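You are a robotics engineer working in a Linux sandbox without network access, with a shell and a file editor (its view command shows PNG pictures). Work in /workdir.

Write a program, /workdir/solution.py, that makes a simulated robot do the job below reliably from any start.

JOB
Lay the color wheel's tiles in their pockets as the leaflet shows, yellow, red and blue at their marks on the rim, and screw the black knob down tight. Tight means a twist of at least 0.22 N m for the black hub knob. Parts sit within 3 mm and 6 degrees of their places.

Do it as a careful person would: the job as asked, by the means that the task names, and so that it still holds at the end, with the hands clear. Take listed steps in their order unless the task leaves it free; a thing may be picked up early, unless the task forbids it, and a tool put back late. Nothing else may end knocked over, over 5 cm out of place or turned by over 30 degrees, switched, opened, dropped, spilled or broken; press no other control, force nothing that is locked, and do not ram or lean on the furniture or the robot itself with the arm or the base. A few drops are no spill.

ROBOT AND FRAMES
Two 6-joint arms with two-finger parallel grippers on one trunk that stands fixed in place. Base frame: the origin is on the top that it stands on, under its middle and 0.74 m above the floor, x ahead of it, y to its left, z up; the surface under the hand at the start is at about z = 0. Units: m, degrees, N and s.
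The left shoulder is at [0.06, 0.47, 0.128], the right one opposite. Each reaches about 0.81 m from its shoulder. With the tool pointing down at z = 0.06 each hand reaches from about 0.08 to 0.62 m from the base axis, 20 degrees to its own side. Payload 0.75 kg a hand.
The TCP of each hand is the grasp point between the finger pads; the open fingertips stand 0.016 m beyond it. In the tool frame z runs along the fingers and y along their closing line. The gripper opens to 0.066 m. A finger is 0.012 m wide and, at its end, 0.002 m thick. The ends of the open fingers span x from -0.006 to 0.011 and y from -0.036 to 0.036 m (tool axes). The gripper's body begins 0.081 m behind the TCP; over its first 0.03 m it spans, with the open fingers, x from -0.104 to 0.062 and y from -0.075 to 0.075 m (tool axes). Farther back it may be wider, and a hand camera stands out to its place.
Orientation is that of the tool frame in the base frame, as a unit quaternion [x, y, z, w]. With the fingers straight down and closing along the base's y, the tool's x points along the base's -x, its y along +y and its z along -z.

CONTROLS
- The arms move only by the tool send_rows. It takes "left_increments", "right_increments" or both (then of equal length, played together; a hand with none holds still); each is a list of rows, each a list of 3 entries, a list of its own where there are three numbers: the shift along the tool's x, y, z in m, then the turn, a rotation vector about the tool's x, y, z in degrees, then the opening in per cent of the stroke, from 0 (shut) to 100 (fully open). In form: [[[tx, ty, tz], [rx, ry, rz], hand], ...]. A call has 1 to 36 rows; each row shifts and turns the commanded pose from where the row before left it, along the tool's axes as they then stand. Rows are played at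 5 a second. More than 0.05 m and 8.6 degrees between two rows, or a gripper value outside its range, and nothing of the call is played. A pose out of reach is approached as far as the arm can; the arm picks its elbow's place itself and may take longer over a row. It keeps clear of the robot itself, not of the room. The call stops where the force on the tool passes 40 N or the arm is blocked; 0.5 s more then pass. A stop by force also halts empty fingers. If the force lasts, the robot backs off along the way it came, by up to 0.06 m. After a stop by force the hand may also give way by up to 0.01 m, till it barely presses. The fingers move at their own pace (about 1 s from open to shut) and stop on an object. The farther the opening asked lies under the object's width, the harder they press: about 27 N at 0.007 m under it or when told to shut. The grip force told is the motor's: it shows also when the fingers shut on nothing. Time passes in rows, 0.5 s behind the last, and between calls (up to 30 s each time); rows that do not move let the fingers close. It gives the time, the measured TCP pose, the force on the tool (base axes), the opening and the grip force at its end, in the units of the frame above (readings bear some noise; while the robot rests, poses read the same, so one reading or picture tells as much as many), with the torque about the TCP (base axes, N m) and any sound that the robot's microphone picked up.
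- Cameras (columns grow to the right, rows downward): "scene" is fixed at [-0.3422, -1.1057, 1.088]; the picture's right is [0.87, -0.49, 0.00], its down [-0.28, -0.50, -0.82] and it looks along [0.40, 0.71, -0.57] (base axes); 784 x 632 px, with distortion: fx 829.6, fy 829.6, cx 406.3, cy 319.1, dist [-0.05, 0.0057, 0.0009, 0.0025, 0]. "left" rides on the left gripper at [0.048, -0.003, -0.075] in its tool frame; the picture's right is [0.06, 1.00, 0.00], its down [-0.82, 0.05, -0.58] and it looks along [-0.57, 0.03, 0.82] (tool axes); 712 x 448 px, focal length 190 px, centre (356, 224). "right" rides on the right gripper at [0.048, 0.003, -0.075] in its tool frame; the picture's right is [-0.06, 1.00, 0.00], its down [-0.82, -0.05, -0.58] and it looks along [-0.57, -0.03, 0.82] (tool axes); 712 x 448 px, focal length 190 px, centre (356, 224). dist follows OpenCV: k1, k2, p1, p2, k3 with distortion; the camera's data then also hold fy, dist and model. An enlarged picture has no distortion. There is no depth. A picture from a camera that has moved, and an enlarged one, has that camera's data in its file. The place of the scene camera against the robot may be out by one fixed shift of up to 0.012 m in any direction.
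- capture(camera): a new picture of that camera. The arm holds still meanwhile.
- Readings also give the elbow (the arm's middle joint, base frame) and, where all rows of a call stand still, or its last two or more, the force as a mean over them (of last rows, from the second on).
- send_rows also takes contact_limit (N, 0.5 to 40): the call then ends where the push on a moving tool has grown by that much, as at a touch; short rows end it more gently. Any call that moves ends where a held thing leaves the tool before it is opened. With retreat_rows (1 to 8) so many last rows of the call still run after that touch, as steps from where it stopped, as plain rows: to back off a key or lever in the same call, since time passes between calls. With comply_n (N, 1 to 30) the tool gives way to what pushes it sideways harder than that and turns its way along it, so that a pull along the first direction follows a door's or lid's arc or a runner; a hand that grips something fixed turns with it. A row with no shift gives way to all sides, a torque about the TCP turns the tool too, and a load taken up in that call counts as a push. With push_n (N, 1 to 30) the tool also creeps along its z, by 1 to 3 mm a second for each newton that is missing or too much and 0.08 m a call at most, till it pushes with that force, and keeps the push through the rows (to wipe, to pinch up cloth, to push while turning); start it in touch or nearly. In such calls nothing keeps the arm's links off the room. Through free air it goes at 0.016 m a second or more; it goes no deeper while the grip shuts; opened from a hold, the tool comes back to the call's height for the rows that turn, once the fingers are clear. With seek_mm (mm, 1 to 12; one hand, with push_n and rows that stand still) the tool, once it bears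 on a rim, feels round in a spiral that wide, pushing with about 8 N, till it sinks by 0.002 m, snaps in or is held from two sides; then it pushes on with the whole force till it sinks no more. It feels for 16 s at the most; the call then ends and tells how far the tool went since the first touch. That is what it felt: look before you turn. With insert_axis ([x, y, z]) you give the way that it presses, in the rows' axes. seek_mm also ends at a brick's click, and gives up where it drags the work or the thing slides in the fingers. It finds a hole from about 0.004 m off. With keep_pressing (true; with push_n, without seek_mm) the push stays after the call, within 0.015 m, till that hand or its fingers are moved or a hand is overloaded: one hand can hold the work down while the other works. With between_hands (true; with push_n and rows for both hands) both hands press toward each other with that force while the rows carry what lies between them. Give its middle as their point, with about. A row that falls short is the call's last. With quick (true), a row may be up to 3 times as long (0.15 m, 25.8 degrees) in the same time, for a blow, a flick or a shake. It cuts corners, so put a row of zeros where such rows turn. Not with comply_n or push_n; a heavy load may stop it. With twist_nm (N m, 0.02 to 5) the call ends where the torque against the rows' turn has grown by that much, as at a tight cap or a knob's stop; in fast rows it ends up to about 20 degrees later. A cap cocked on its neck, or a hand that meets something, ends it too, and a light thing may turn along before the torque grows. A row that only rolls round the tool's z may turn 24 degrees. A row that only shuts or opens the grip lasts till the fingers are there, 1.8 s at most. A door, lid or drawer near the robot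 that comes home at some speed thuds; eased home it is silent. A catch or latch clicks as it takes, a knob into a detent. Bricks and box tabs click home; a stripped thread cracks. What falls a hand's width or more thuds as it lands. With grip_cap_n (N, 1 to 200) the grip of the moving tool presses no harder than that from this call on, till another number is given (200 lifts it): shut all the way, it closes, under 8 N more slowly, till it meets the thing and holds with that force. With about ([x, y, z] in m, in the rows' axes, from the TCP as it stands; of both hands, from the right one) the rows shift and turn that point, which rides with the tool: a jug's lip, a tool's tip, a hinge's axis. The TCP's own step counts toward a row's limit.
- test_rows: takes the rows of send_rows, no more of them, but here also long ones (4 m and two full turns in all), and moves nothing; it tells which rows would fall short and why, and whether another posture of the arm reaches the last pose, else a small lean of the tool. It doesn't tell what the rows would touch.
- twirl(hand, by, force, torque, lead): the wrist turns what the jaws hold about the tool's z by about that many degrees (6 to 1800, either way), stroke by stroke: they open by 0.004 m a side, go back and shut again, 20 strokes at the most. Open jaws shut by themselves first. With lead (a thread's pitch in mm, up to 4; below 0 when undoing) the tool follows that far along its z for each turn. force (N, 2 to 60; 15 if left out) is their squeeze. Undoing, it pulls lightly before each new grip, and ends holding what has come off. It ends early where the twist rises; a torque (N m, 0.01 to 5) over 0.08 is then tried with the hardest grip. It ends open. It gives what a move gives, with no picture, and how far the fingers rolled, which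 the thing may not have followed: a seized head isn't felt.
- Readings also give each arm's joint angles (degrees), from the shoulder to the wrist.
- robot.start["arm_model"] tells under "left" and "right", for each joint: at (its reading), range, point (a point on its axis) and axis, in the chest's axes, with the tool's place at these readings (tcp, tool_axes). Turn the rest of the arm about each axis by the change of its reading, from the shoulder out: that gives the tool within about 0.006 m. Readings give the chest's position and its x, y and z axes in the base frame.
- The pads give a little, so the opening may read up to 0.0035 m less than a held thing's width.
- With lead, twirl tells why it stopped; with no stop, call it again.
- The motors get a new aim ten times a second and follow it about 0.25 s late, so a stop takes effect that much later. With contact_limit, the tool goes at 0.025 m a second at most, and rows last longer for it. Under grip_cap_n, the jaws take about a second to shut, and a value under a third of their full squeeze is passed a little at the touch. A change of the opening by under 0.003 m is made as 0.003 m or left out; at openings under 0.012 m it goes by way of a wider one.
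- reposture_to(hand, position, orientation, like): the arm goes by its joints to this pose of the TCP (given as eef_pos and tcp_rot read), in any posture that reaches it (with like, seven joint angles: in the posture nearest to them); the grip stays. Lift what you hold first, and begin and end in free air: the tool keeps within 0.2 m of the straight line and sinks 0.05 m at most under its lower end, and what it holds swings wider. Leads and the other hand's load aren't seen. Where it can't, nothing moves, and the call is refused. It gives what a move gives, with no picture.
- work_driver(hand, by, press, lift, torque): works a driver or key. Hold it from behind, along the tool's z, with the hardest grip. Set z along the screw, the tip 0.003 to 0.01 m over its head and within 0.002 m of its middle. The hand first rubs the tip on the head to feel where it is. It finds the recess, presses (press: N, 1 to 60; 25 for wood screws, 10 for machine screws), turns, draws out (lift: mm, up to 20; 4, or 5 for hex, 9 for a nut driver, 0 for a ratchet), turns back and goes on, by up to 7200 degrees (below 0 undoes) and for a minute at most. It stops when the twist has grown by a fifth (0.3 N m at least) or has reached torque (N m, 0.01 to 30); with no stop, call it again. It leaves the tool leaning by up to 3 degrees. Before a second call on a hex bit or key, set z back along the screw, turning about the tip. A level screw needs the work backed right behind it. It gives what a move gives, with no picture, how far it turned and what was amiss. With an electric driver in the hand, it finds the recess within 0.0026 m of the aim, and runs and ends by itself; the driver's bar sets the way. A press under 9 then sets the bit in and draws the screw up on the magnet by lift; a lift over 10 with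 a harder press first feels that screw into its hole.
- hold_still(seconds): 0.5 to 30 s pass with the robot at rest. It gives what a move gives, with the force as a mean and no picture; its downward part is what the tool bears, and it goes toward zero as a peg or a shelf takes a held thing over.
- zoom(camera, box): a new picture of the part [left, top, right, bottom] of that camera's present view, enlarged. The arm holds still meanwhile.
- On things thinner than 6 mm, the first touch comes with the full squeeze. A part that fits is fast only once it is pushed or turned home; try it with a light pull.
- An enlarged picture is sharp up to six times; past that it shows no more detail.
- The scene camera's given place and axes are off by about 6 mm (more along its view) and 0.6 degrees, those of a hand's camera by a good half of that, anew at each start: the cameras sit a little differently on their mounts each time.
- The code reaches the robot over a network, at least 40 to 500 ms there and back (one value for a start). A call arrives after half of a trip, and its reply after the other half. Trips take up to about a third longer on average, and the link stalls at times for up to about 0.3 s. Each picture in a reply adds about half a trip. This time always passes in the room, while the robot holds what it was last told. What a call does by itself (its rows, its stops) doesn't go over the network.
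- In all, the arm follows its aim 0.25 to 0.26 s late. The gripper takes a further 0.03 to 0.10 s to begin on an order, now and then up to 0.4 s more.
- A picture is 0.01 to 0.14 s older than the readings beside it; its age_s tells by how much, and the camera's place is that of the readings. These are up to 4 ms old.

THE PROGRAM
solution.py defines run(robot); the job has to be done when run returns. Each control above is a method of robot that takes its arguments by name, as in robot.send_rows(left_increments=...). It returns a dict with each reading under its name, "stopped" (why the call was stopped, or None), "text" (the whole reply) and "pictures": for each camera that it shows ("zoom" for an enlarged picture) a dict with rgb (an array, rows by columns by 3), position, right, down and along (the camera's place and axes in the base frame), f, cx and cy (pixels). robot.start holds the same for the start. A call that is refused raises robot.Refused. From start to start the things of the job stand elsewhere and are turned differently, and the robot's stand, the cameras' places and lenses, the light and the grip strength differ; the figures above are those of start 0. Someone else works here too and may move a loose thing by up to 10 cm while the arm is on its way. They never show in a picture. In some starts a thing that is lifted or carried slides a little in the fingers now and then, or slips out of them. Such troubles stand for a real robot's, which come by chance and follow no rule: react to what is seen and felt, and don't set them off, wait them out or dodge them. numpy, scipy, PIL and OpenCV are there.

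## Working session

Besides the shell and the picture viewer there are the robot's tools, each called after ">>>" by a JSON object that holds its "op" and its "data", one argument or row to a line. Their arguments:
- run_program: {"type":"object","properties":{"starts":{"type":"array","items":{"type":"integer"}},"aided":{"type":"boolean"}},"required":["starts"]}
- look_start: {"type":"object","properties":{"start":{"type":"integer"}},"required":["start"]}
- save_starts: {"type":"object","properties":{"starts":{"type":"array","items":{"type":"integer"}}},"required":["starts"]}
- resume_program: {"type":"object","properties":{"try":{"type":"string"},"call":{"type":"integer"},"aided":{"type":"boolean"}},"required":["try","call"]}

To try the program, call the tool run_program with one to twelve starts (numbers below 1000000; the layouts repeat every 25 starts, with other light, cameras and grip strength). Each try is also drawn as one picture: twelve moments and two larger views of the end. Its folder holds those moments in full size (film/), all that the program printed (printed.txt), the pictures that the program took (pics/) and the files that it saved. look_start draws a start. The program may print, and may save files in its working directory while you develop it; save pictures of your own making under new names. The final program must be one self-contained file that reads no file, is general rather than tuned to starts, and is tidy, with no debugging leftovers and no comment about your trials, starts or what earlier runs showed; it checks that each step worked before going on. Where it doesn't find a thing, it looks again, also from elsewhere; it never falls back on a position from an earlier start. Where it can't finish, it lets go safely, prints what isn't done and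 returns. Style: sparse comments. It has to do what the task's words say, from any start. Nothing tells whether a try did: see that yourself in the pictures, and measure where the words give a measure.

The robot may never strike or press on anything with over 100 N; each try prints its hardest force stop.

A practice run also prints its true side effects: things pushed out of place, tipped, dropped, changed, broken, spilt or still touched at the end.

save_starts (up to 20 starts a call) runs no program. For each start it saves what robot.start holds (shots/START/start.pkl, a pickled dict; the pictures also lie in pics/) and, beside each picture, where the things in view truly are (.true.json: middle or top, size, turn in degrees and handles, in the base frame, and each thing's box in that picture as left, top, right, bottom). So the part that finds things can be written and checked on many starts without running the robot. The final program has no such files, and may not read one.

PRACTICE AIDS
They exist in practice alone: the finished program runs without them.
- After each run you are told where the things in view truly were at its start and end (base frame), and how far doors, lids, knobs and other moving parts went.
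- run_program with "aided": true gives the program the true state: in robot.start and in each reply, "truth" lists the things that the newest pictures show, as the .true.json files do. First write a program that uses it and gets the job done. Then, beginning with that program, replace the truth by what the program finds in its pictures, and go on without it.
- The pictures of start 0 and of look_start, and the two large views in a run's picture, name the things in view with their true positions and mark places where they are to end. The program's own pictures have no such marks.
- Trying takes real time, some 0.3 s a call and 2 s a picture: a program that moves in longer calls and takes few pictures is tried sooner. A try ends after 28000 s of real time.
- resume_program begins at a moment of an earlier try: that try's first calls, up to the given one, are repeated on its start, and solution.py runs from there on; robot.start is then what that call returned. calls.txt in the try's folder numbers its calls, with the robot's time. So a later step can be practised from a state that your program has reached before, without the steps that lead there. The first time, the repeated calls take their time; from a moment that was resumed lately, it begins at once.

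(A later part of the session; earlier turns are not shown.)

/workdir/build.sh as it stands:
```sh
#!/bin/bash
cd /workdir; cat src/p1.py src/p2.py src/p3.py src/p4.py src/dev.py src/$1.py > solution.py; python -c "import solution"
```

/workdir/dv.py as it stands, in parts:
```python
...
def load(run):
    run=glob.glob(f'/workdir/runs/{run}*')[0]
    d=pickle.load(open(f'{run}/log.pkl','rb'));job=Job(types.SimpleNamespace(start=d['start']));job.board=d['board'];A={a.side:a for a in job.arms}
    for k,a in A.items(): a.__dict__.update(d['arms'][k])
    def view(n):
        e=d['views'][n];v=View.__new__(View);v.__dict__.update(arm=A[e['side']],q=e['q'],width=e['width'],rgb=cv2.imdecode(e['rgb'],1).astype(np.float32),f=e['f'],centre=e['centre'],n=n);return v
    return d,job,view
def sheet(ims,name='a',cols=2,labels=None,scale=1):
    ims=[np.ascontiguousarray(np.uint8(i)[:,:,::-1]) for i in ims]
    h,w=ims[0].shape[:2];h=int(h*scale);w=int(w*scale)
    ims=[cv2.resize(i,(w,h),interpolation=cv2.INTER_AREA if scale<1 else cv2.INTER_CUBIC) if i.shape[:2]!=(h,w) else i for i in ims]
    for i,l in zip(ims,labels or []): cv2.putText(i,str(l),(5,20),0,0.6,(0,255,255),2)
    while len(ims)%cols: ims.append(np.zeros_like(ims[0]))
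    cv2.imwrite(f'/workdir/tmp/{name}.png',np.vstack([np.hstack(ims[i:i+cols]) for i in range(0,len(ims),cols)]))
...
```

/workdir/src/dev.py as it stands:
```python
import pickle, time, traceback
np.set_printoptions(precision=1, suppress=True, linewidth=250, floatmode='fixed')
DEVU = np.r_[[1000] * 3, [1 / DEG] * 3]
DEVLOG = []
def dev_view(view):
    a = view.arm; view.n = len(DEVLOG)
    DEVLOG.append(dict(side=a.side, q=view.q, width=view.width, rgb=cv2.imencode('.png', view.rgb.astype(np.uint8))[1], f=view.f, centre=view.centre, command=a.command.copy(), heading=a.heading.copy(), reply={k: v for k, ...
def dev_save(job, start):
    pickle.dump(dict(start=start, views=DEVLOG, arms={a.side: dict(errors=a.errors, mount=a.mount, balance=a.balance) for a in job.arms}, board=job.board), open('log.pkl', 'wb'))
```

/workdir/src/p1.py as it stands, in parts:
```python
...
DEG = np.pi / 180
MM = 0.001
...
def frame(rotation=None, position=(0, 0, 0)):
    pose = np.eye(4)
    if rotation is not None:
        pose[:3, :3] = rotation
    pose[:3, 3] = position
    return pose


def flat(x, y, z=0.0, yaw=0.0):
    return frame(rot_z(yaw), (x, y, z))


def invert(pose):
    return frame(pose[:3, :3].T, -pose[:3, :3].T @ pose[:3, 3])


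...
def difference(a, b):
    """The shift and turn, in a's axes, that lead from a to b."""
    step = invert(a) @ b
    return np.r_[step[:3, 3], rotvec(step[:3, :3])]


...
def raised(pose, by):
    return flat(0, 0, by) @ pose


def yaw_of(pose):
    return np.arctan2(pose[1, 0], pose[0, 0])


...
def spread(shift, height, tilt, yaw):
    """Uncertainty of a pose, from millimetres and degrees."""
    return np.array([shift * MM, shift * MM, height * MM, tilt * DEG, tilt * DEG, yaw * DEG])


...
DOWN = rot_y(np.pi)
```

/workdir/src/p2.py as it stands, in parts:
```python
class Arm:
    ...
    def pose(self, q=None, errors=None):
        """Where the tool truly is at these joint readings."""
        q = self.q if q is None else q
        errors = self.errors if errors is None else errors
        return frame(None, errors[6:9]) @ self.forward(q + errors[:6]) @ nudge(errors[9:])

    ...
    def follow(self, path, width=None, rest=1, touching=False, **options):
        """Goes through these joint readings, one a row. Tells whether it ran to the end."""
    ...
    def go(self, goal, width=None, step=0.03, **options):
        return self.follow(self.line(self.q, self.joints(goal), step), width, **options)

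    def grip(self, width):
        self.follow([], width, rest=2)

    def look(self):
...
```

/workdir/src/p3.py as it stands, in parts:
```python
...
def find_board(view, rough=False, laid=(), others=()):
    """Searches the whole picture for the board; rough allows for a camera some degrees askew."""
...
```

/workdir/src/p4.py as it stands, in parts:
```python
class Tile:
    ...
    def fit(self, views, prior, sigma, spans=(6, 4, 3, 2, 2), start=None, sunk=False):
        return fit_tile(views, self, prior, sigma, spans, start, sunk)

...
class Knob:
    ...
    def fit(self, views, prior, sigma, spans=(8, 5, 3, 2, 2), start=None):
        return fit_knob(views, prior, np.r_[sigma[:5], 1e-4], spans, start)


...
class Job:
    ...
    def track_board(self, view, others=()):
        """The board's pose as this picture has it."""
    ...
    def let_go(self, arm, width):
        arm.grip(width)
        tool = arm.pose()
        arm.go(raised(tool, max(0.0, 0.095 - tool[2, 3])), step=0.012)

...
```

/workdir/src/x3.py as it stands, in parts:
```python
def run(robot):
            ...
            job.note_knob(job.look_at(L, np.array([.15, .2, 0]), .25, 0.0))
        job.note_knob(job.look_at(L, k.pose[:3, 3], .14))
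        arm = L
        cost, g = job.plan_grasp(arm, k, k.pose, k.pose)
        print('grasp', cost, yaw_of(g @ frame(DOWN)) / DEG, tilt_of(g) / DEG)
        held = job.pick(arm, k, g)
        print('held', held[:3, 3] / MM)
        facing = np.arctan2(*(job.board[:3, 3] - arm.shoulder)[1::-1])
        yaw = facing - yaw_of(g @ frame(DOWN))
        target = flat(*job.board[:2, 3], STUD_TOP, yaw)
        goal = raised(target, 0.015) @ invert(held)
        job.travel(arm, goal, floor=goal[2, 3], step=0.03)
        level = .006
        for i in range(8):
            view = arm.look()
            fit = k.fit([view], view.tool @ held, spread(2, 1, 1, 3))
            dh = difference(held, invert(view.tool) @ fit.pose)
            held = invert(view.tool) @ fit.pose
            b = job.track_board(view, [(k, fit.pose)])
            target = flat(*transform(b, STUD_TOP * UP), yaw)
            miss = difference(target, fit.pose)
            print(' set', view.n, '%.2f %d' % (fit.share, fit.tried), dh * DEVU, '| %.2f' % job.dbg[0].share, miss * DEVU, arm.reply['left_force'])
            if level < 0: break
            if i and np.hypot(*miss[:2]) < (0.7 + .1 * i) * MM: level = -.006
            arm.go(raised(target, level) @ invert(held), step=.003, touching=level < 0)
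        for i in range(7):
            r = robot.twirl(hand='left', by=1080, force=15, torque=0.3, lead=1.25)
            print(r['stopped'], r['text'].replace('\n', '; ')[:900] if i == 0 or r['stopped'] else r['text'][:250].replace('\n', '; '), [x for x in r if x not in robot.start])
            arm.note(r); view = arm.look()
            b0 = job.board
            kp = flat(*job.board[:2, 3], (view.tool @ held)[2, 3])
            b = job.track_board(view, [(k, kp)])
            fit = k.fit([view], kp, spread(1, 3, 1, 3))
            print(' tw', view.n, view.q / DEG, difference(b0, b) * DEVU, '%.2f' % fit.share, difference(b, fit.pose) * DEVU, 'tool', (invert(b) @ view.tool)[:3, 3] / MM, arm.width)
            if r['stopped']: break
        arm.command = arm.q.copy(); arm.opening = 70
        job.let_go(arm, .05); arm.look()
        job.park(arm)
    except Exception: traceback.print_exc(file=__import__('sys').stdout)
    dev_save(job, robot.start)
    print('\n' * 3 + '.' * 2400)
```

```bash
cd /workdir; for s in 3 6; do grep -v '^cal\|^\.\.\.\|^$' runs/013_start$s/printed.txt | cut -c1-420; done; python dv.py 013_start3 9 12 13 15 16 17 18 22 24
```

```text
leaflet [534.0 149.3] 2.0 0.200 0.222 27 [22.0 25.0]
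knob? 8 [87.9 97.2 -0.2] 0.96 54
knob? 9 [87.9 97.3 -0.2] 1.00 41
grasp 0.5 45.0 0.0
 pick 10 1.00 53 [-0.3  0.1  0.8 -0.1  0.0 -0.0] [  0.1   1.4 -49.3   0.3  -0.0   0.3]
 pick 11 0.98 57 [ 0.1  0.2  0.3 -0.0  0.1 -0.0] [  0.8   1.5 -18.7   0.0  -0.1  -0.2]
 pick 12 1.00 60 [-0.1 -0.2 -0.1 -0.0  0.0 -0.0] [ 0.5  0.3  0.9 -0.1 -0.1 -0.3]
 width 0.027 33.1
held [-0.5  0.0 33.1]
 set 13 1.00 35 [ 0.3  0.4 -0.5  0.3 -0.2 -0.0] | 0.91 [-1.6 -0.5 14.4  0.1  0.1  0.5] [-4.5, 5.6, -0.9]
 set 14 1.00 35 [ 0.0 -0.0 -0.0  0.1 -0.0 -0.0] | 0.94 [-1.4 -0.1  5.7  0.1  0.1 -0.1] [0.1, -0.5, 2.1]
 set 15 1.00 35 [-0.1 -0.0  0.0  0.1  0.0  0.0] | 0.96 [-0.2 -1.4  5.5 -0.2 -0.1 -0.2] [-3.2, 4.3, -0.3]
 set 16 0.97 35 [ 0.0  0.0  0.0 -0.0 -0.1  0.0] | 0.95 [ 0.6 -0.4  5.8 -0.1 -0.2 -0.2] [-2.0, 2.5, -0.3]
 set 17 0.86 35 [ 0.0 -0.0  0.3 -0.0  0.2  0.0] | 0.95 [-0.1  0.3 -5.2 -0.1  0.3 -0.3] [1.1, 0.1, 1.9]
None time_s: 141.3; left_eef_pos: [0.3578, 0.1444, 0.0792]; left_tcp_rot: [0.992, -0.121, 0.02, -0.017]; left_force: [0.2, 1.4, 1.5]; left_mean force: [0.16, -0.16, 1.46]; left_ft_torque: [0.06, 0.04, 0.09]; left_width: 0.0659; left_finger_force: 0.1; left_joint angles: [48.9, 20.4, 0.0, 91.0, -3.2, 68.2, -144.0]; left_elbow: [0.166, 0.3489, 0.388]; right_eef_pos: [0.2969, -0.4463, 0.199]; right_tcp_rot: [0.0, 1.0, 0
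 tw 18 [-49.0  31.8  79.5   3.3  68.3 143.7] [-0.5  0.9 -0.1  0.1 -0.0 -0.2] 0.53 [ 0.2 -0.1 40.6 -0.3 -0.5  4.3] tool [ 1.7 -1.0 78.9] 0.0659
None time_s: 208.4; left_eef_pos: [0.3555, 0.141, 0.0551]; left_tcp_rot: [0.921, -0.388, 0.01, -0.033]; left_force: [0.0, -1.2, 1.4]; left_mean force: [-0.06, -2.04, 1.86]; left_ft_torque: [-0.04, 0.01, 0.23]; left_width: 0.0659; left_finger_force: 0.0; left_join ['left_mean force', 'right_mean force', 'fingers rolled', 'strokes']
 tw 19 [-50.0  34.3  80.5   4.4  65.8 174.0] [-0.1  0.0 -0.0  0.0 -0.0 -0.0] 0.27 [ 0.8 -0.2 33.9  0.1 -0.1  4.3] tool [-0.1 -4.4 54.8] 0.0659
the twist at the wrist rose to the torque asked for time_s: 263.3; left_eef_pos: [0.3546, 0.1443, 0.0402]; left_tcp_rot: [0.987, 0.154, 0.023, -0.032]; left_force: [1.2, -1.1, 0.6]; left_mean force: [1.15, -0.91, -0.11]; left_ft_torque: [0.03, 0.08, -0.04]; left_width: 0.0659; left_finger_force: 0.1; left_joint angles: [49.7, 24.4, 0.0, 92.8, -4.6, 64.6, -110.5]; left_elbow: [0.1751, 0.334, 0.376]; right_eef_pos: [0.
 tw 20 [-49.8  35.9  81.2   4.7  64.8 110.4] [ 0.4  0.1 -0.0  0.1  0.1 -0.7] 0.12 [-1.3 -0.2  6.6  0.1  0.2  5.0] tool [-1.9 -1.2 39.9] 0.0659
leaflet [562.0 146.7] 0.0 0.182 0.238 27 [23.0 25.0]
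knob? 8 [92.5 34.6  0.3] 0.88 60
knob? 9 [93.2 34.8  0.4] 1.00 40
grasp 2.1702166198160135 14.999999999999998 11.999999999999986
 pick 10 0.96 46 [-0.1 -0.5  1.3 -0.0  0.1  0.0] [ 10.5  -1.2 -47.0   0.2  -0.2  -0.1]
 pick 11 0.96 49 [-0.0 -0.0  0.5 -0.0  0.0 -0.0] [  3.8  -2.0 -19.2   0.1  -0.2   0.2]
 pick 12 0.94 52 [-0.0 -0.1  0.5 -0.0  0.0  0.0] [-0.3 -1.9  0.4  0.1 -0.2  0.2]
 pick 13 0.96 52 [ 0.1 -0.0  0.1  0.0  0.0  0.0] [ 0.6 -0.8  0.4  0.0  0.1  0.0]
 width 0.0277 28.5
held [-5.9  0.0 34.2]
 set 14 0.94 31 [ 0.1 -0.0 -0.1 -0.3 -0.2 -0.0] | 0.82 [-2.7  4.2 14.2 -0.5  0.2  0.4] [-7.4, 6.0, -1.2]
 set 15 0.94 31 [ 0.0 -0.1  0.0 -0.1 -0.1  0.0] | 0.85 [-0.1  1.7  4.9 -0.3 -0.0 -0.1] [1.0, -0.6, 2.2]
 set 16 0.94 31 [-0.0  0.0  0.1 -0.0 -0.1 -0.0] | 0.84 [-0.6 -0.1  3.5 -0.2  0.1  0.1] [5.5, -3.6, -1.1]
 set 17 0.90 31 [-0.0  0.0  0.1  0.1 -0.0 -0.0] | 0.83 [-0.4  0.3 -6.7  0.1  0.2  0.1] [0.8, 0.5, 2.8]
None time_s: 127.9; left_eef_pos: [0.4015, 0.141, 0.065]; left_tcp_rot: [0.936, -0.33, -0.111, -0.044]; left_force: [8.4, -6.3, -0.1]; left_mean force: [7.61, -6.8, -0.72]; left_ft_torque: [0.01, 0.09, -0.02]; left_width: 0.066; left_finger_force: 0.1; left_joint angles: [43.7, 37.5, 0.0, 66.2, 0.5, 90.0, -175.3]; left_elbow: [0.2261, 0.311, 0.33]; right_eef_pos: [0.2974, -0.4494, 0.2011]; right_tcp_rot: [-0.001, 1.0
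 tw 18 [-43.6  48.6  55.1  -0.5  90.0 175.4] [-0.6  1.3  0.1 -0.1  0.2  0.3] 0.75 [ 0.2 -0.3 36.3 -0.2 -0.1  0.4] tool [ 0.7 -2.3 63.3] 0.066
None time_s: 193.2; left_eef_pos: [0.3996, 0.1385, 0.0609]; left_tcp_rot: [0.935, -0.332, -0.112, -0.043]; left_force: [-2.7, 2.1, -0.8]; left_mean force: [-1.42, 1.65, 0.12]; left_ft_torque: [-0.07, -0.03, -0.02]; left_width: 0.066; left_finger_force: 0.1; left_ ['left_mean force', 'right_mean force', 'fingers rolled', 'strokes']
 tw 19 [-43.9  49.1  55.2  -0.7  89.6 175.4] [-0.8  0.7 -0.0 -0.1  0.2  0.4] 0.75 [ 0.0 -0.0 36.1 -0.4  0.0 -0.0] tool [-0.5 -5.5 59.2] 0.066
the arm has no room for the strokes time_s: 219.3; left_eef_pos: [0.4028, 0.1413, 0.0602]; left_tcp_rot: [0.937, -0.328, -0.11, -0.045]; left_force: [1.3, 0.4, -0.3]; left_ft_torque: [0.0, -0.03, 0.05]; left_width: 0.0271; left_finger_force: 13.6; left_joint angles: [43.6, 37.8, 0.0, 66.5, 0.5, 89.2, -175.1]; left_elbow: [0.227, 0.311, 0.3279]; right_eef_pos: [0.2974, -0.4494, 0.2011]; right_tcp_rot: [-0.001, 1.0, 0.
 tw 20 [-43.5  49.0  55.3  -0.4  89.3 175.1] [-0.2 -0.7  0.3 -0.1  0.2 -0.0] 0.65 [-0.6  0.8 35.4 -0.5  0.2  0.0] tool [ 2.8 -2.2 58.7] 0.0271Traceback (most recent call last):
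  File "/workdir/dv.py", line 24, in <module>
    sheet([view(n).rgb[:380] for n in ns],labels=ns,cols=2 if len(ns)<7 else 3,scale=1 if len(ns)<7 else .7)
           ~~~~^^^
  File "/workdir/dv.py", line 8, in view
    e=d['views'][n];v=View.__new__(View);v.__dict__.update(arm=A[e['side']],q=e['q'],width=e['width'],rgb=cv2.imdecode(e['rgb'],1).astype(np.float32),f=e['f'],centre=e['centre'],n=n);return v
      ~~~~~~~~~~^^^
IndexError: list index out of range
```

View /workdir/tmp/a.png

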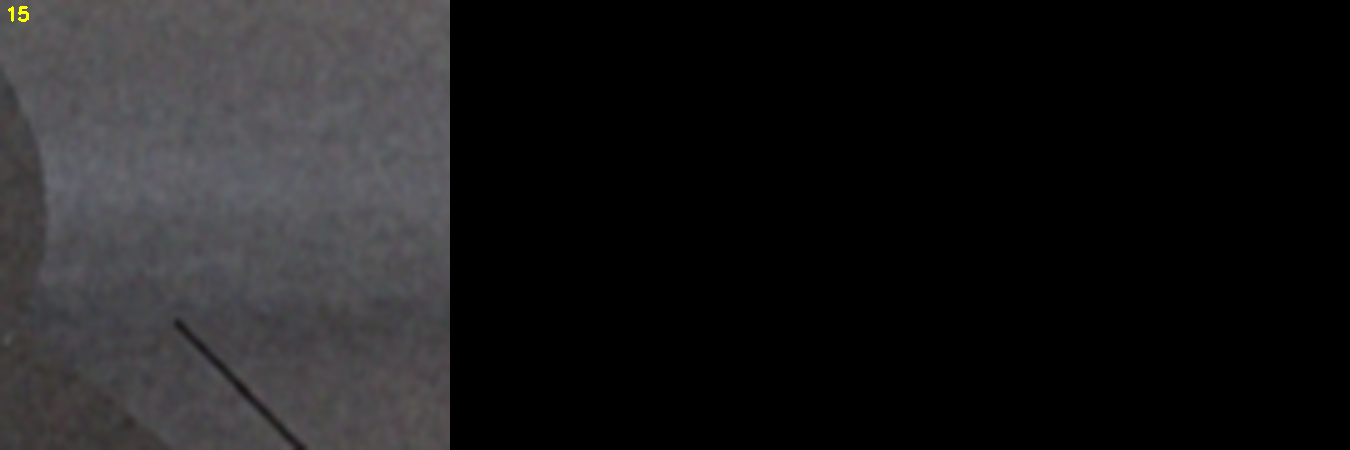

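```bash
cd /workdir && grep -o 'fingers rolled.*\|strokes.*' runs/013_start3/printed.txt | cut -c1-200; tail -12 runs/013_start3/calls.txt | cut -c1-260; cat > e1.py <<'E'
from dv import *
d,job,view=load('013_start3')
ns=(9,10,12,15,17,18,19,20,21)
sheet([np.clip(view(n).rgb[60:270,220:490]*1.3,0,255) for n in ns],cols=3,labels=ns,scale=1.8)
print(d['views'][18]['reply']['text'][-900:])
print(d['views'][20]['reply']['text'][-500:])
E
python e1.py
```

```text
fingers rolled: 272.0; strokes: 6 ['left_mean force', 'right_mean force', 'fingers rolled', 'strokes']
fingers rolled', 'strokes']
fingers rolled: 13.0; strokes: 2; stopped: the twist at the wrist rose to the torque asked for ['left_mean force', 'right_mean force', 'fingers rolled', 'strokes']
39 76.1 s send_rows
40 76.5 s capture
41 141.3 s twirl
42 141.7 s capture
43 208.4 s twirl
44 208.8 s capture
45 263.3 s twirl
46 263.6 s capture
47 265.4 s send_rows
48 267.5 s send_rows
49 267.9 s capture
50 275.1 s send_rows
time_s: 141.3
left_eef_pos: [0.3578, 0.1444, 0.0792]
left_tcp_rot: [0.992, -0.121, 0.02, -0.017]
left_force: [0.2, 1.4, 1.5]
left_mean force: [0.16, -0.16, 1.46]
left_ft_torque: [0.06, 0.04, 0.09]
left_width: 0.0659
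left_finger_force: 0.1
left_joint angles: [48.9, 20.4, 0.0, 91.0, -3.2, 68.2, -144.0]
left_elbow: [0.166, 0.3489, 0.388]
right_eef_pos: [0.2969, -0.4463, 0.199]
right_tcp_rot: [0.0, 1.0, 0.002, 0.002]
right_force: [-0.5, 0.0, -0.3]
right_mean force: [-0.14, 0.0, 0.01]
right_ft_torque: [-0.01, -0.01, -0.02]
right_width: 0.0659
right_finger_force: 0.0
right_joint angles: [5.6, -22.8, 0.0, 118.4, 0.2, 84.2, 5.5]
right_elbow: [-0.001, -0.4758, 0.428]
chest position: [0.0001, -0.0002, 0.128]
chest axes: [[1.0, 0.0, 0.0], [0.0, 1.0, 0.0], [0.0, 0.0, 1.0]]
fingers rolled: 272.0
strokes: 6
464, 0.1989]
right_tcp_rot: [0.0, 1.0, 0.002, 0.002]
right_force: [-0.7, 0.4, -0.2]
right_mean force: [0.08, 0.17, 0.16]
right_ft_torque: [-0.01, -0.01, -0.02]
right_width: 0.0659
right_finger_force: 0.1
right_joint angles: [5.6, -22.8, 0.0, 118.4, 0.2, 84.2, 5.5]
right_elbow: [-0.001, -0.4758, 0.428]
chest position: [0.0001, -0.0002, 0.128]
chest axes: [[1.0, 0.0, 0.0], [0.0, 1.0, 0.0], [0.0, 0.0, 1.0]]
fingers rolled: 13.0
strokes: 2
stopped: the twist at the wrist rose to the torque asked for
```

View /workdir/tmp/a.png

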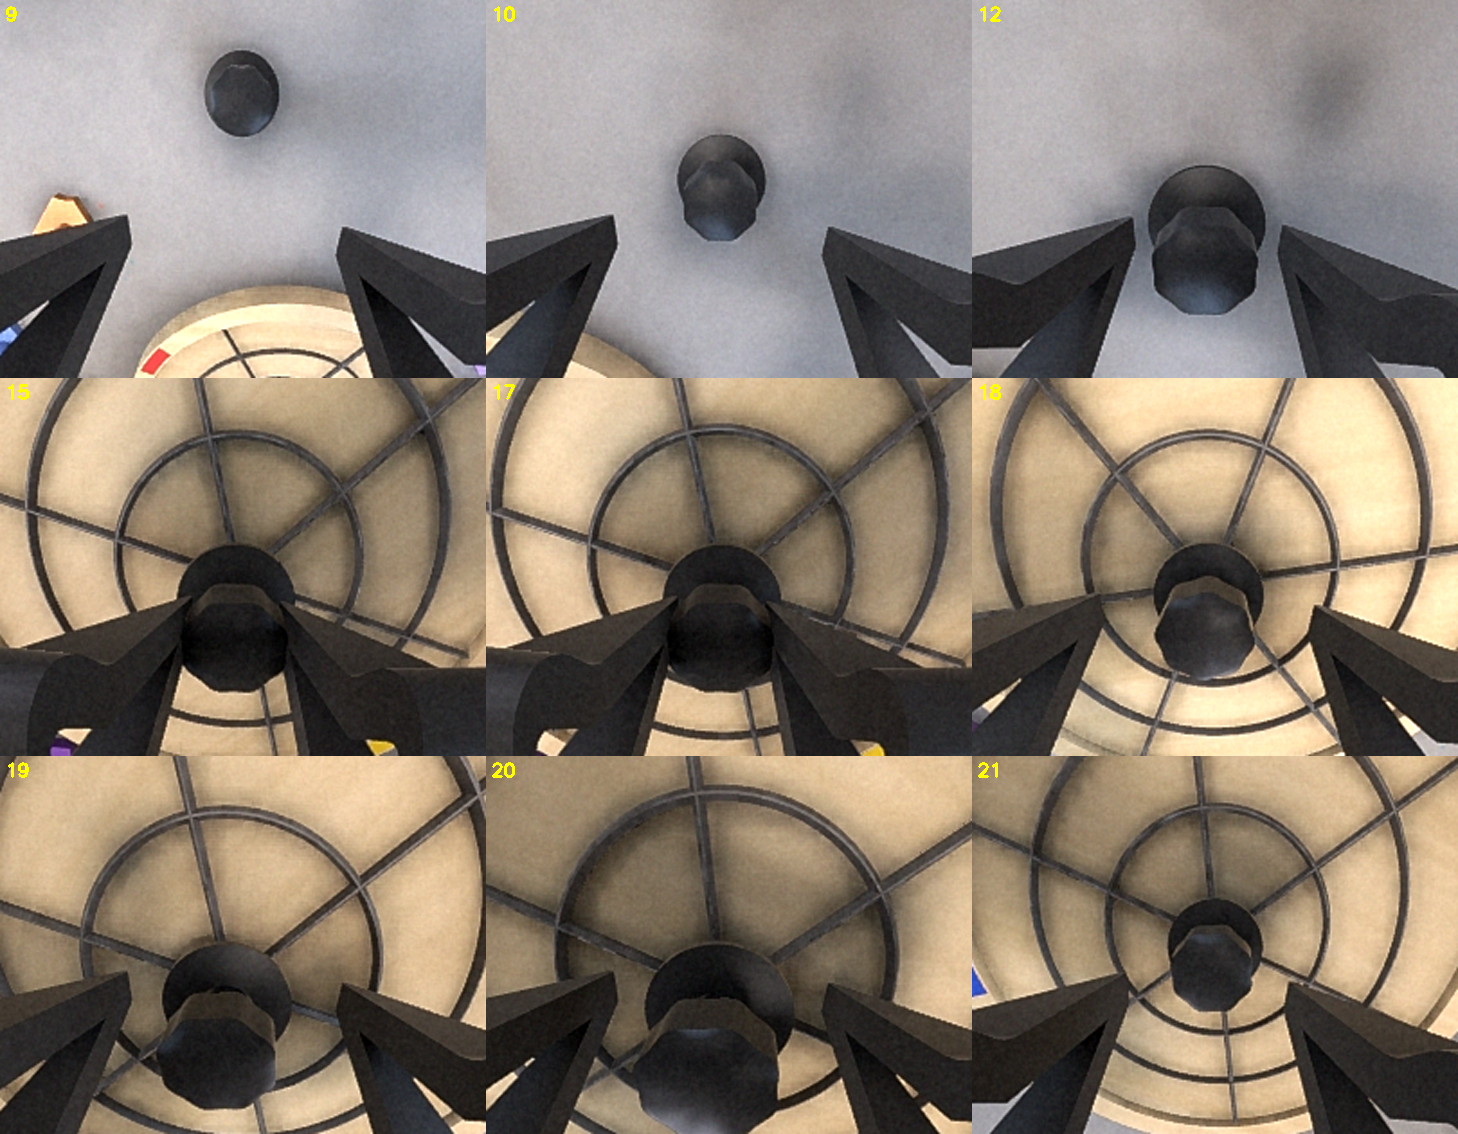

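```bash
cd /workdir && cat > e1.py <<'E'
from dv import *
import sys
for r in ('013_start3','013_start6'):
  d,job,view=load(r);k=job.knob
  job.board=find_board(view(16)).pose
  for n in range(17,len(d['views'])):
    v=view(n);b=job.track_board(v,[(k,raised(job.board,.035))])
    fs=[k.fit([v],raised(b,z),spread(.3,5,.5,3)) for z in (.026,.031,.036,.041)]
    f=max(fs,key=lambda f:f.agreed)
    print(r,n,'%.2f %d'%(f.share,f.tried),difference(b,f.pose)*DEVU,(invert(b)@v.tool)[:3,3]/MM,d['views'][n]['reply'].get('fingers rolled'),d['views'][n]['reply'].get('strokes'))
print(job.arms[0].limits/DEG)
E
python e1.py
```

```text
013_start3 17 0.86 35 [ 0.2  0.0 41.0  0.0  0.0  0.0] [-0.3  0.4 74.1] None None
013_start3 18 0.83 60 [-0.6  0.2 35.6  0.1  0.1 -0.0] [ 1.7 -1.0 78.9] 272.0 6
013_start3 19 0.78 59 [-0.1  0.1 36.0 -0.3  0.1  0.0] [-0.1 -4.4 54.8] 3.0 3
013_start3 20 0.85 59 [-0.7 -0.1 36.0 -0.1 -0.2 -0.0] [-1.9 -1.2 39.9] 13.0 2
013_start3 21 1.00 54 [-0.4 -0.2 35.2  0.2  0.0  0.0] [ -1.9  -1.0 104.7] None NoneTraceback (most recent call last):
  File "/workdir/e1.py", line 5, in <module>
    job.board=find_board(view(16)).pose
              ^^^^^^^^^^^^^^^^^^^^^^^^^
AttributeError: 'NoneType' object has no attribute 'pose'
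```

View /workdir/runs/013_start3/film.png

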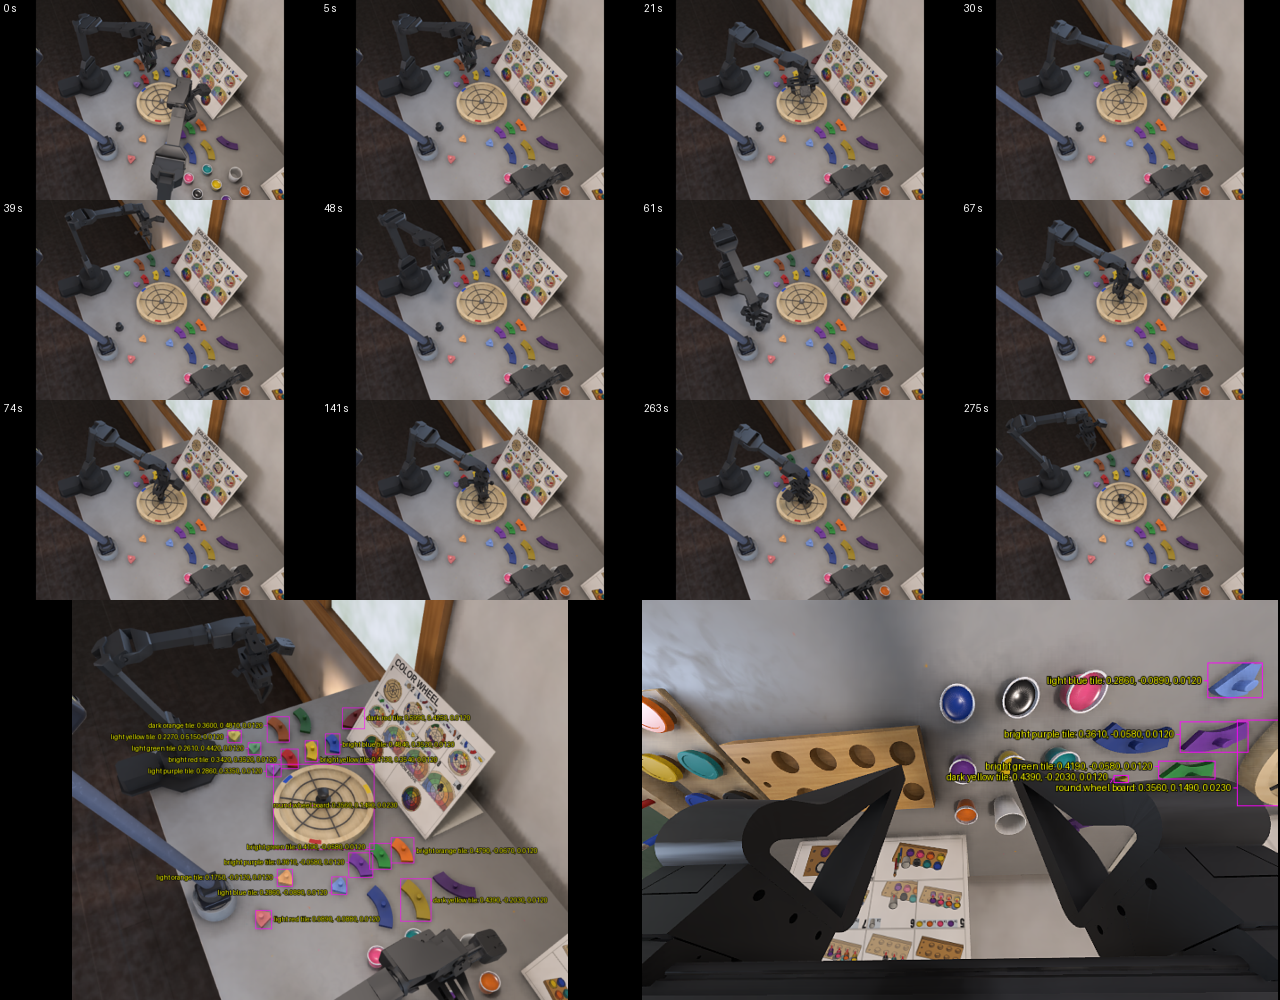

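```bash
cd /workdir && python - <<'E'
s=open('src/x3.py').read()
s=s.replace("yaw = facing - yaw_of(g @ frame(DOWN))","yaw = facing - yaw_of(g @ frame(DOWN)) + 150 * DEG")
s=s.replace("level = -.006\n","level = -.013\n")
a=s.index("        for i in range(7):");b=s.index("        job.let_go(arm, .05)")
s=s[:a]+'''        def status(tag):
            view = arm.look(); b0 = job.board
            b = job.track_board(view, [(k, raised(job.board, .034))])
            fit = max((k.fit([view], raised(b, z), spread(.5, 5, .5, 3)) for z in (.029, .034, .039)), key=lambda f: f.agreed)
            print(tag, view.n, 'q5 %.1f cmd %.1f' % (view.q[5] / DEG, arm.command[5] / DEG), 'db', (difference(b0, b) * DEVU)[[0, 1, 5]], '%.2f' % fit.share, (difference(b, fit.pose) * DEVU)[:3], 'tool', (invert(b) @ view.tool)[:3, 3] / MM, arm.width, arm.reply['left_force'], arm.reply['left_ft_torque'], arm.reply['stopped'])
            return b, fit.pose
        done = False
        for i in range(14):
            for j in range(3):
                q = arm.q.copy(); qs = []
                for m in range(10):
                    q = q + [0, 0, 0, 0, 0, 10 * DEG]; qs.append(q)
                ok = arm.follow(qs, twist_nm=0.25, touching=True)
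                if i < 2 or j == 2 or not ok: b, kp = status('roll')
                if not ok: print(arm.reply['text'][-200:]); done += 1; break
            if done > 1: break
            arm.grip(.044)
            goal = flat(*b[:2, 3], kp[2, 3], yaw) @ g
            arm.go(goal)
            b, kp = status('back')
            arm.grip(0)
            arm.go(raised(arm.pose(), -.003), touching=True)
'''+s[b:]
open('src/x3.py','w').write(s)
E
./build.sh x3
```

```text
(no output)
```

>>> {"op": "run_program", "data": {
  "starts": [3]
}}

```text
start 3: the program ran to its end; ended at 333 s after 123 calls; force stops 0; side effects: none; picture: runs/014_start3/film.png
truly, at the start (base frame, m): round wheel board middle [0.356, 0.148, 0.023], turned -94.0 degrees; light yellow tile middle [0.227, 0.515, 0.012], turned 100.0 degrees; light orange tile middle [0.175, -0.012, 0.012], turned -97.0 degrees; light red tile middle [0.089, -0.088, 0.012], turned 86.0 degrees; light purple tile middle [0.286, 0.335, 0.012], turned 98.0 degrees; light blue tile middle [0.286, -0.089, 0.012], turned -101.0 degrees; light green tile middle [0.261, 0.442, 0.012], turned -137.0 degrees; bright yellow tile middle [0.413, 0.354, 0.012], turned -108.0 degrees; bright orange tile middle [0.479, -0.067, 0.012], turned -89.0 degrees; bright red tile middle [0.342, 0.352, 0.012], turned -90.0 degrees; bright purple tile middle [0.361, -0.058, 0.012], turned -80.0 degrees; bright blue tile middle [0.484, 0.352, 0.012], turned -100.0 degrees; bright green tile middle [0.419, -0.058, 0.012], turned -90.0 degrees; dark yellow tile middle [0.439, -0.203, 0.012], turned -94.0 degrees; dark orange tile middle [0.36, 0.481, 0.012], turned -87.0 degrees; dark red tile middle [0.599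, 0.425, 0.012], turned 20.0 degrees
truly, at the end (base frame, m): round wheel board middle [0.355, 0.148, 0.023], turned -93.0 degrees; light yellow tile middle [0.227, 0.515, 0.012], turned 100.0 degrees; light orange tile middle [0.175, -0.012, 0.012], turned -97.0 degrees; light red tile middle [0.089, -0.088, 0.012], turned 86.0 degrees; light purple tile middle [0.286, 0.335, 0.012], turned 98.0 degrees; light blue tile middle [0.286, -0.089, 0.012], turned -101.0 degrees; light green tile middle [0.261, 0.442, 0.012], turned -137.0 degrees; bright yellow tile middle [0.413, 0.354, 0.012], turned -108.0 degrees; bright orange tile middle [0.479, -0.067, 0.012], turned -89.0 degrees; bright red tile middle [0.342, 0.352, 0.012], turned -90.0 degrees; bright purple tile middle [0.361, -0.058, 0.012], turned -80.0 degrees; bright blue tile middle [0.484, 0.352, 0.012], turned -100.0 degrees; bright green tile middle [0.419, -0.058, 0.012], turned -90.0 degrees; dark yellow tile middle [0.439, -0.203, 0.012], turned -94.0 degrees; dark orange tile middle [0.36, 0.481, 0.012], turned -87.0 degrees; dark red tile middle [0.599, 0.425, 0.012], turned 20.0 degrees
 3 (left hand): the torque grew by the amount asked; the commanded pose is now the measured one



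................................................................................................................................................................................................................................................................................................................................................................................................................................................................................................................................................................................................................................................................................................................................................................................................................................................................................................................................................................................................................................................................................................................................................................................................................................................................................................................................................................................................................................................................................................................................................................................................................................................................................................................................................................................................................................................................................................................................................................................................................................................................................................................................................................................................................................................................................................................................................................................................................................................................................................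
```

```bash
cd /workdir; grep -v '^cal\|^\.\.\.\|^$' runs/014_start3/printed.txt | cut -c1-260 | tail -n +8
```

```text
 pick 11 1.00 58 [ 0.0  0.2  0.3 -0.0  0.1 -0.0] [  0.8   0.8 -18.9  -0.1  -0.1  -0.2]
 pick 12 0.97 60 [-0.1 -0.2 -0.1 -0.0  0.0 -0.0] [ 0.4  0.7  0.7 -0.0 -0.1 -0.2]
 width 0.027 33.1
held [-0.3  0.0 33.3]
 set 13 0.89 35 [ 0.2  0.3  0.2  0.1  0.2 -0.0] | 0.92 [ 1.5  1.1 15.5  0.2  0.0  0.2] [-4.8, 5.1, -0.5]
 set 14 0.83 35 [ 0.2  0.3 -0.3  0.2 -0.1 -0.0] | 0.92 [ 0.1  0.7  4.8  0.4 -0.0  0.2] [-0.2, 0.0, 1.9]
 set 15 0.77 35 [-0.2 -0.1  1.1 -0.8 -0.0 -0.0] | 0.93 [ 0.0  0.1 -8.6 -1.0  0.1  0.2] [0.4, 2.1, 10.2]
roll 16 q5 -54.0 cmd -53.4 db [ 0.3 -0.2  0.0] 0.74 [ 0.4 -0.2 37.1] tool [-0.6 -0.2 69.3] 0.027 [-0.4, 3.2, 10.7] [-0.18, 0.29, 0.14] None
roll 17 q5 45.7 cmd 46.4 db [-0.2 -0.0 -0.0] 0.76 [-0.0 -0.4 37.3] tool [-0.1  0.6 68.9] 0.027 [-0.8, 1.7, 10.9] [0.05, 0.46, 0.15] None
roll 18 q5 145.3 cmd 146.1 db [-0.1  0.1 -0.0] 0.74 [-0.2  0.1 37.5] tool [ 0.5 -0.1 68.6] 0.027 [1.8, 0.6, 9.7] [-0.16, 0.28, 0.14] None
back 19 q5 -153.1 cmd -153.3 db [0.3 0.0 0.0] 0.77 [ 0.0  0.2 35.6] tool [-0.0 -0.8 72.2] 0.0439 [-2.8, 4.8, -0.2] [-0.02, -0.04, -0.07] None
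roll 20 q5 -53.2 cmd -52.5 db [-0.2 -0.1  0.0] 0.71 [-0.2 -0.1 38.6] tool [-0.9 -0.2 71.9] 0.0289 [-2.1, 3.1, 9.3] [-0.21, 0.19, 0.18] None
roll 21 q5 46.4 cmd 47.1 db [-0.0  0.2 -0.0] 0.67 [ 0.0  0.0 38.2] tool [ 0.0  0.8 71.5] 0.0289 [0.2, 2.0, 10.9] [0.07, 0.39, 0.17] None
roll 22 q5 146.1 cmd 146.7 db [ 0.1 -0.1  0.0] 0.78 [-0.9  0.3 33.2] tool [ 0.9 -0.2 71.2] 0.0289 [-1.3, 2.0, 6.7] [-0.09, 0.12, 0.1] None
back 23 q5 -153.1 cmd -153.3 db [ 0.1  0.2 -0.0] 0.77 [-0.0  0.2 34.7] tool [ 1.0 -1.1 67.5] 0.0439 [-2.5, 3.9, 0.4] [0.09, 0.03, -0.14] None
roll 24 q5 146.8 cmd 147.3 db [-0.0 -0.2  0.0] 0.68 [-0.1  0.0 36.3] tool [ 1.6 -0.5 66.3] 0.0279 [-1.3, 2.6, 5.8] [0.04, 0.04, 0.13] None
back 25 q5 -153.3 cmd -153.3 db [ 0.1 -0.1 -0.0] 0.80 [-0.0  0.3 32.9] tool [ 0.2 -1.3 71.5] 0.0439 [-2.6, 3.0, 1.4] [0.06, 0.07, -0.1] None
roll 26 q5 146.6 cmd 147.3 db [-0.1  0.1  0.0] 0.91 [-0.8  0.2 31.6] tool [ 1.4 -0.2 70.2] 0.0272 [1.9, 0.3, 8.5] [-0.1, 0.27, 0.1] None
back 27 q5 -153.2 cmd -153.2 db [-0.1 -0.2 -0.0] 0.85 [-0.0  0.2 32.2] tool [-0.5 -1.8 64.9] 0.0441 [-4.1, 4.8, 0.5] [-0.07, -0.03, -0.07] None
roll 28 q5 146.8 cmd 147.9 db [ 0.1 -0.4  0.0] 0.65 [ 0.2 -0.1 35.5] tool [ 2.7 -0.4 63.7] 0.0287 [1.1, 2.8, 5.5] [0.0, 0.11, 0.16] None
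back 29 q5 -152.5 cmd -153.3 db [ 0.3  0.4 -0.0] 0.90 [-0.1  0.2 31.5] tool [-0.5 -2.8 72.6] 0.0435 [1.1, -1.3, -1.6] [0.05, -0.02, -0.11] None
roll 30 q5 147.3 cmd 147.7 db [-0.4 -0.1  0.0] 0.94 [-0.7  0.1 29.9] tool [ 2.7 -0.8 71.5] 0.0276 [0.0, 0.9, 5.7] [0.05, 0.13, 0.14] None
back 31 q5 -153.4 cmd -153.4 db [0.1 0.1 0.0] 0.87 [-0.0  0.3 30.0] tool [-2.3 -0.6 61.2] 0.0435 [-2.8, 3.9, -0.5] [-0.02, 0.02, -0.06] None
roll 32 q5 146.5 cmd 147.0 db [-0.7 -0.3 -0.0] 0.97 [-0.7  0.2 28.6] tool [-0.0  0.2 60.0] 0.0272 [-1.9, 3.6, 5.8] [-0.19, 0.12, 0.11] None
back 33 q5 -153.1 cmd -153.4 db [ 0.1 -0.2  0.0] 0.87 [-0.0  0.3 29.1] tool [-0.4 -0.3 61.5] 0.0441 [-2.5, 4.2, 1.1] [-0.02, 0.05, -0.07] None
!! stopped in row 14 (left hand): the torque grew by the amount asked; the commanded pose is now the measured one time_s: 312.8
left_eef_pos: [0.3561, 0.1444, 0.0614]
left_tcp_rot: [-0.351, 0.936, -0.001, 0.016]
left_force: [-1.8, 3.2, -1.9]
left_ft_torque: [-0.19, -0.1, -0.31]
left_width: 0.0289
left_finger_force: 33.5
left_joint angles: [48.5, 21.3, 0.0, 93.2, -1.8, 64.7, 90.3]
left_elbow: [0.1689, 0.3469, 0.3858]
right_eef_pos: [0.2969, -0.4463, 0.1987]
right_tcp_rot: [0.0, 1.0, 0.002, 0.002]
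right_force: 
roll 34 q5 -90.4 cmd -90.4 db [0.2 0.1 0.0] 0.71 [ 0.1 -0.1 29.5] tool [-0.3 -0.3 61.2] 0.0289 [-1.8, 3.2, -1.9] [-0.19, -0.1, -0.31] stopped in row 14 (left hand): the torque grew by the amount asked; the commanded pose is now the measured one
 [0.0001, -0.0002, 0.128]
chest axes: [[1.0, 0.0, 0.0], [0.0, 1.0, 0.0], [0.0, 0.0, 1.0]]
stopped in row 14 (left hand): the torque grew by the amount asked; the commanded pose is now the measured one
back 35 q5 -154.2 cmd -153.4 db [-0.1  0.1 -0.0] 0.90 [-0.0  0.2 28.9] tool [ 2.8 -3.2 75.1] 0.0439 [0.0, 1.0, -3.3] [-0.02, -0.05, -0.09] None
!! stopped in row 3 (left hand): the torque grew by the amount asked; the commanded pose is now the measured one time_s: 323.3
left_eef_pos: [0.3573, 0.1391, 0.0756]
left_tcp_rot: [0.774, -0.632, 0.023, -0.01]
left_force: [-0.1, 1.0, 0.2]
left_ft_torque: [-0.08, -0.02, -0.37]
left_width: 0.027
left_finger_force: 32.9
left_joint angles: [48.8, 20.0, 0.0, 92.4, -1.8, 65.1, 151.0]
left_elbow: [0.1649, 0.351, 0.3899]
right_eef_pos: [0.2969, -0.4463, 0.1987]
right_tcp_rot: [0.0, 1.0, 0.002, 0.002]
right_force: [0
roll 36 q5 -151.4 cmd -151.0 db [-0.3  0.4  0.3] 0.97 [-0.0  0.1 29.1] tool [ 1.6 -5.8 75.4] 0.027 [-0.1, 1.0, 0.2] [-0.08, -0.02, -0.37] stopped in row 3 (left hand): the torque grew by the amount asked; the commanded pose is now the measured one
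: [0.0001, -0.0002, 0.128]
chest axes: [[1.0, 0.0, 0.0], [0.0, 1.0, 0.0], [0.0, 0.0, 1.0]]
stopped in row 3 (left hand): the torque grew by the amount asked; the commanded pose is now the measured one
```

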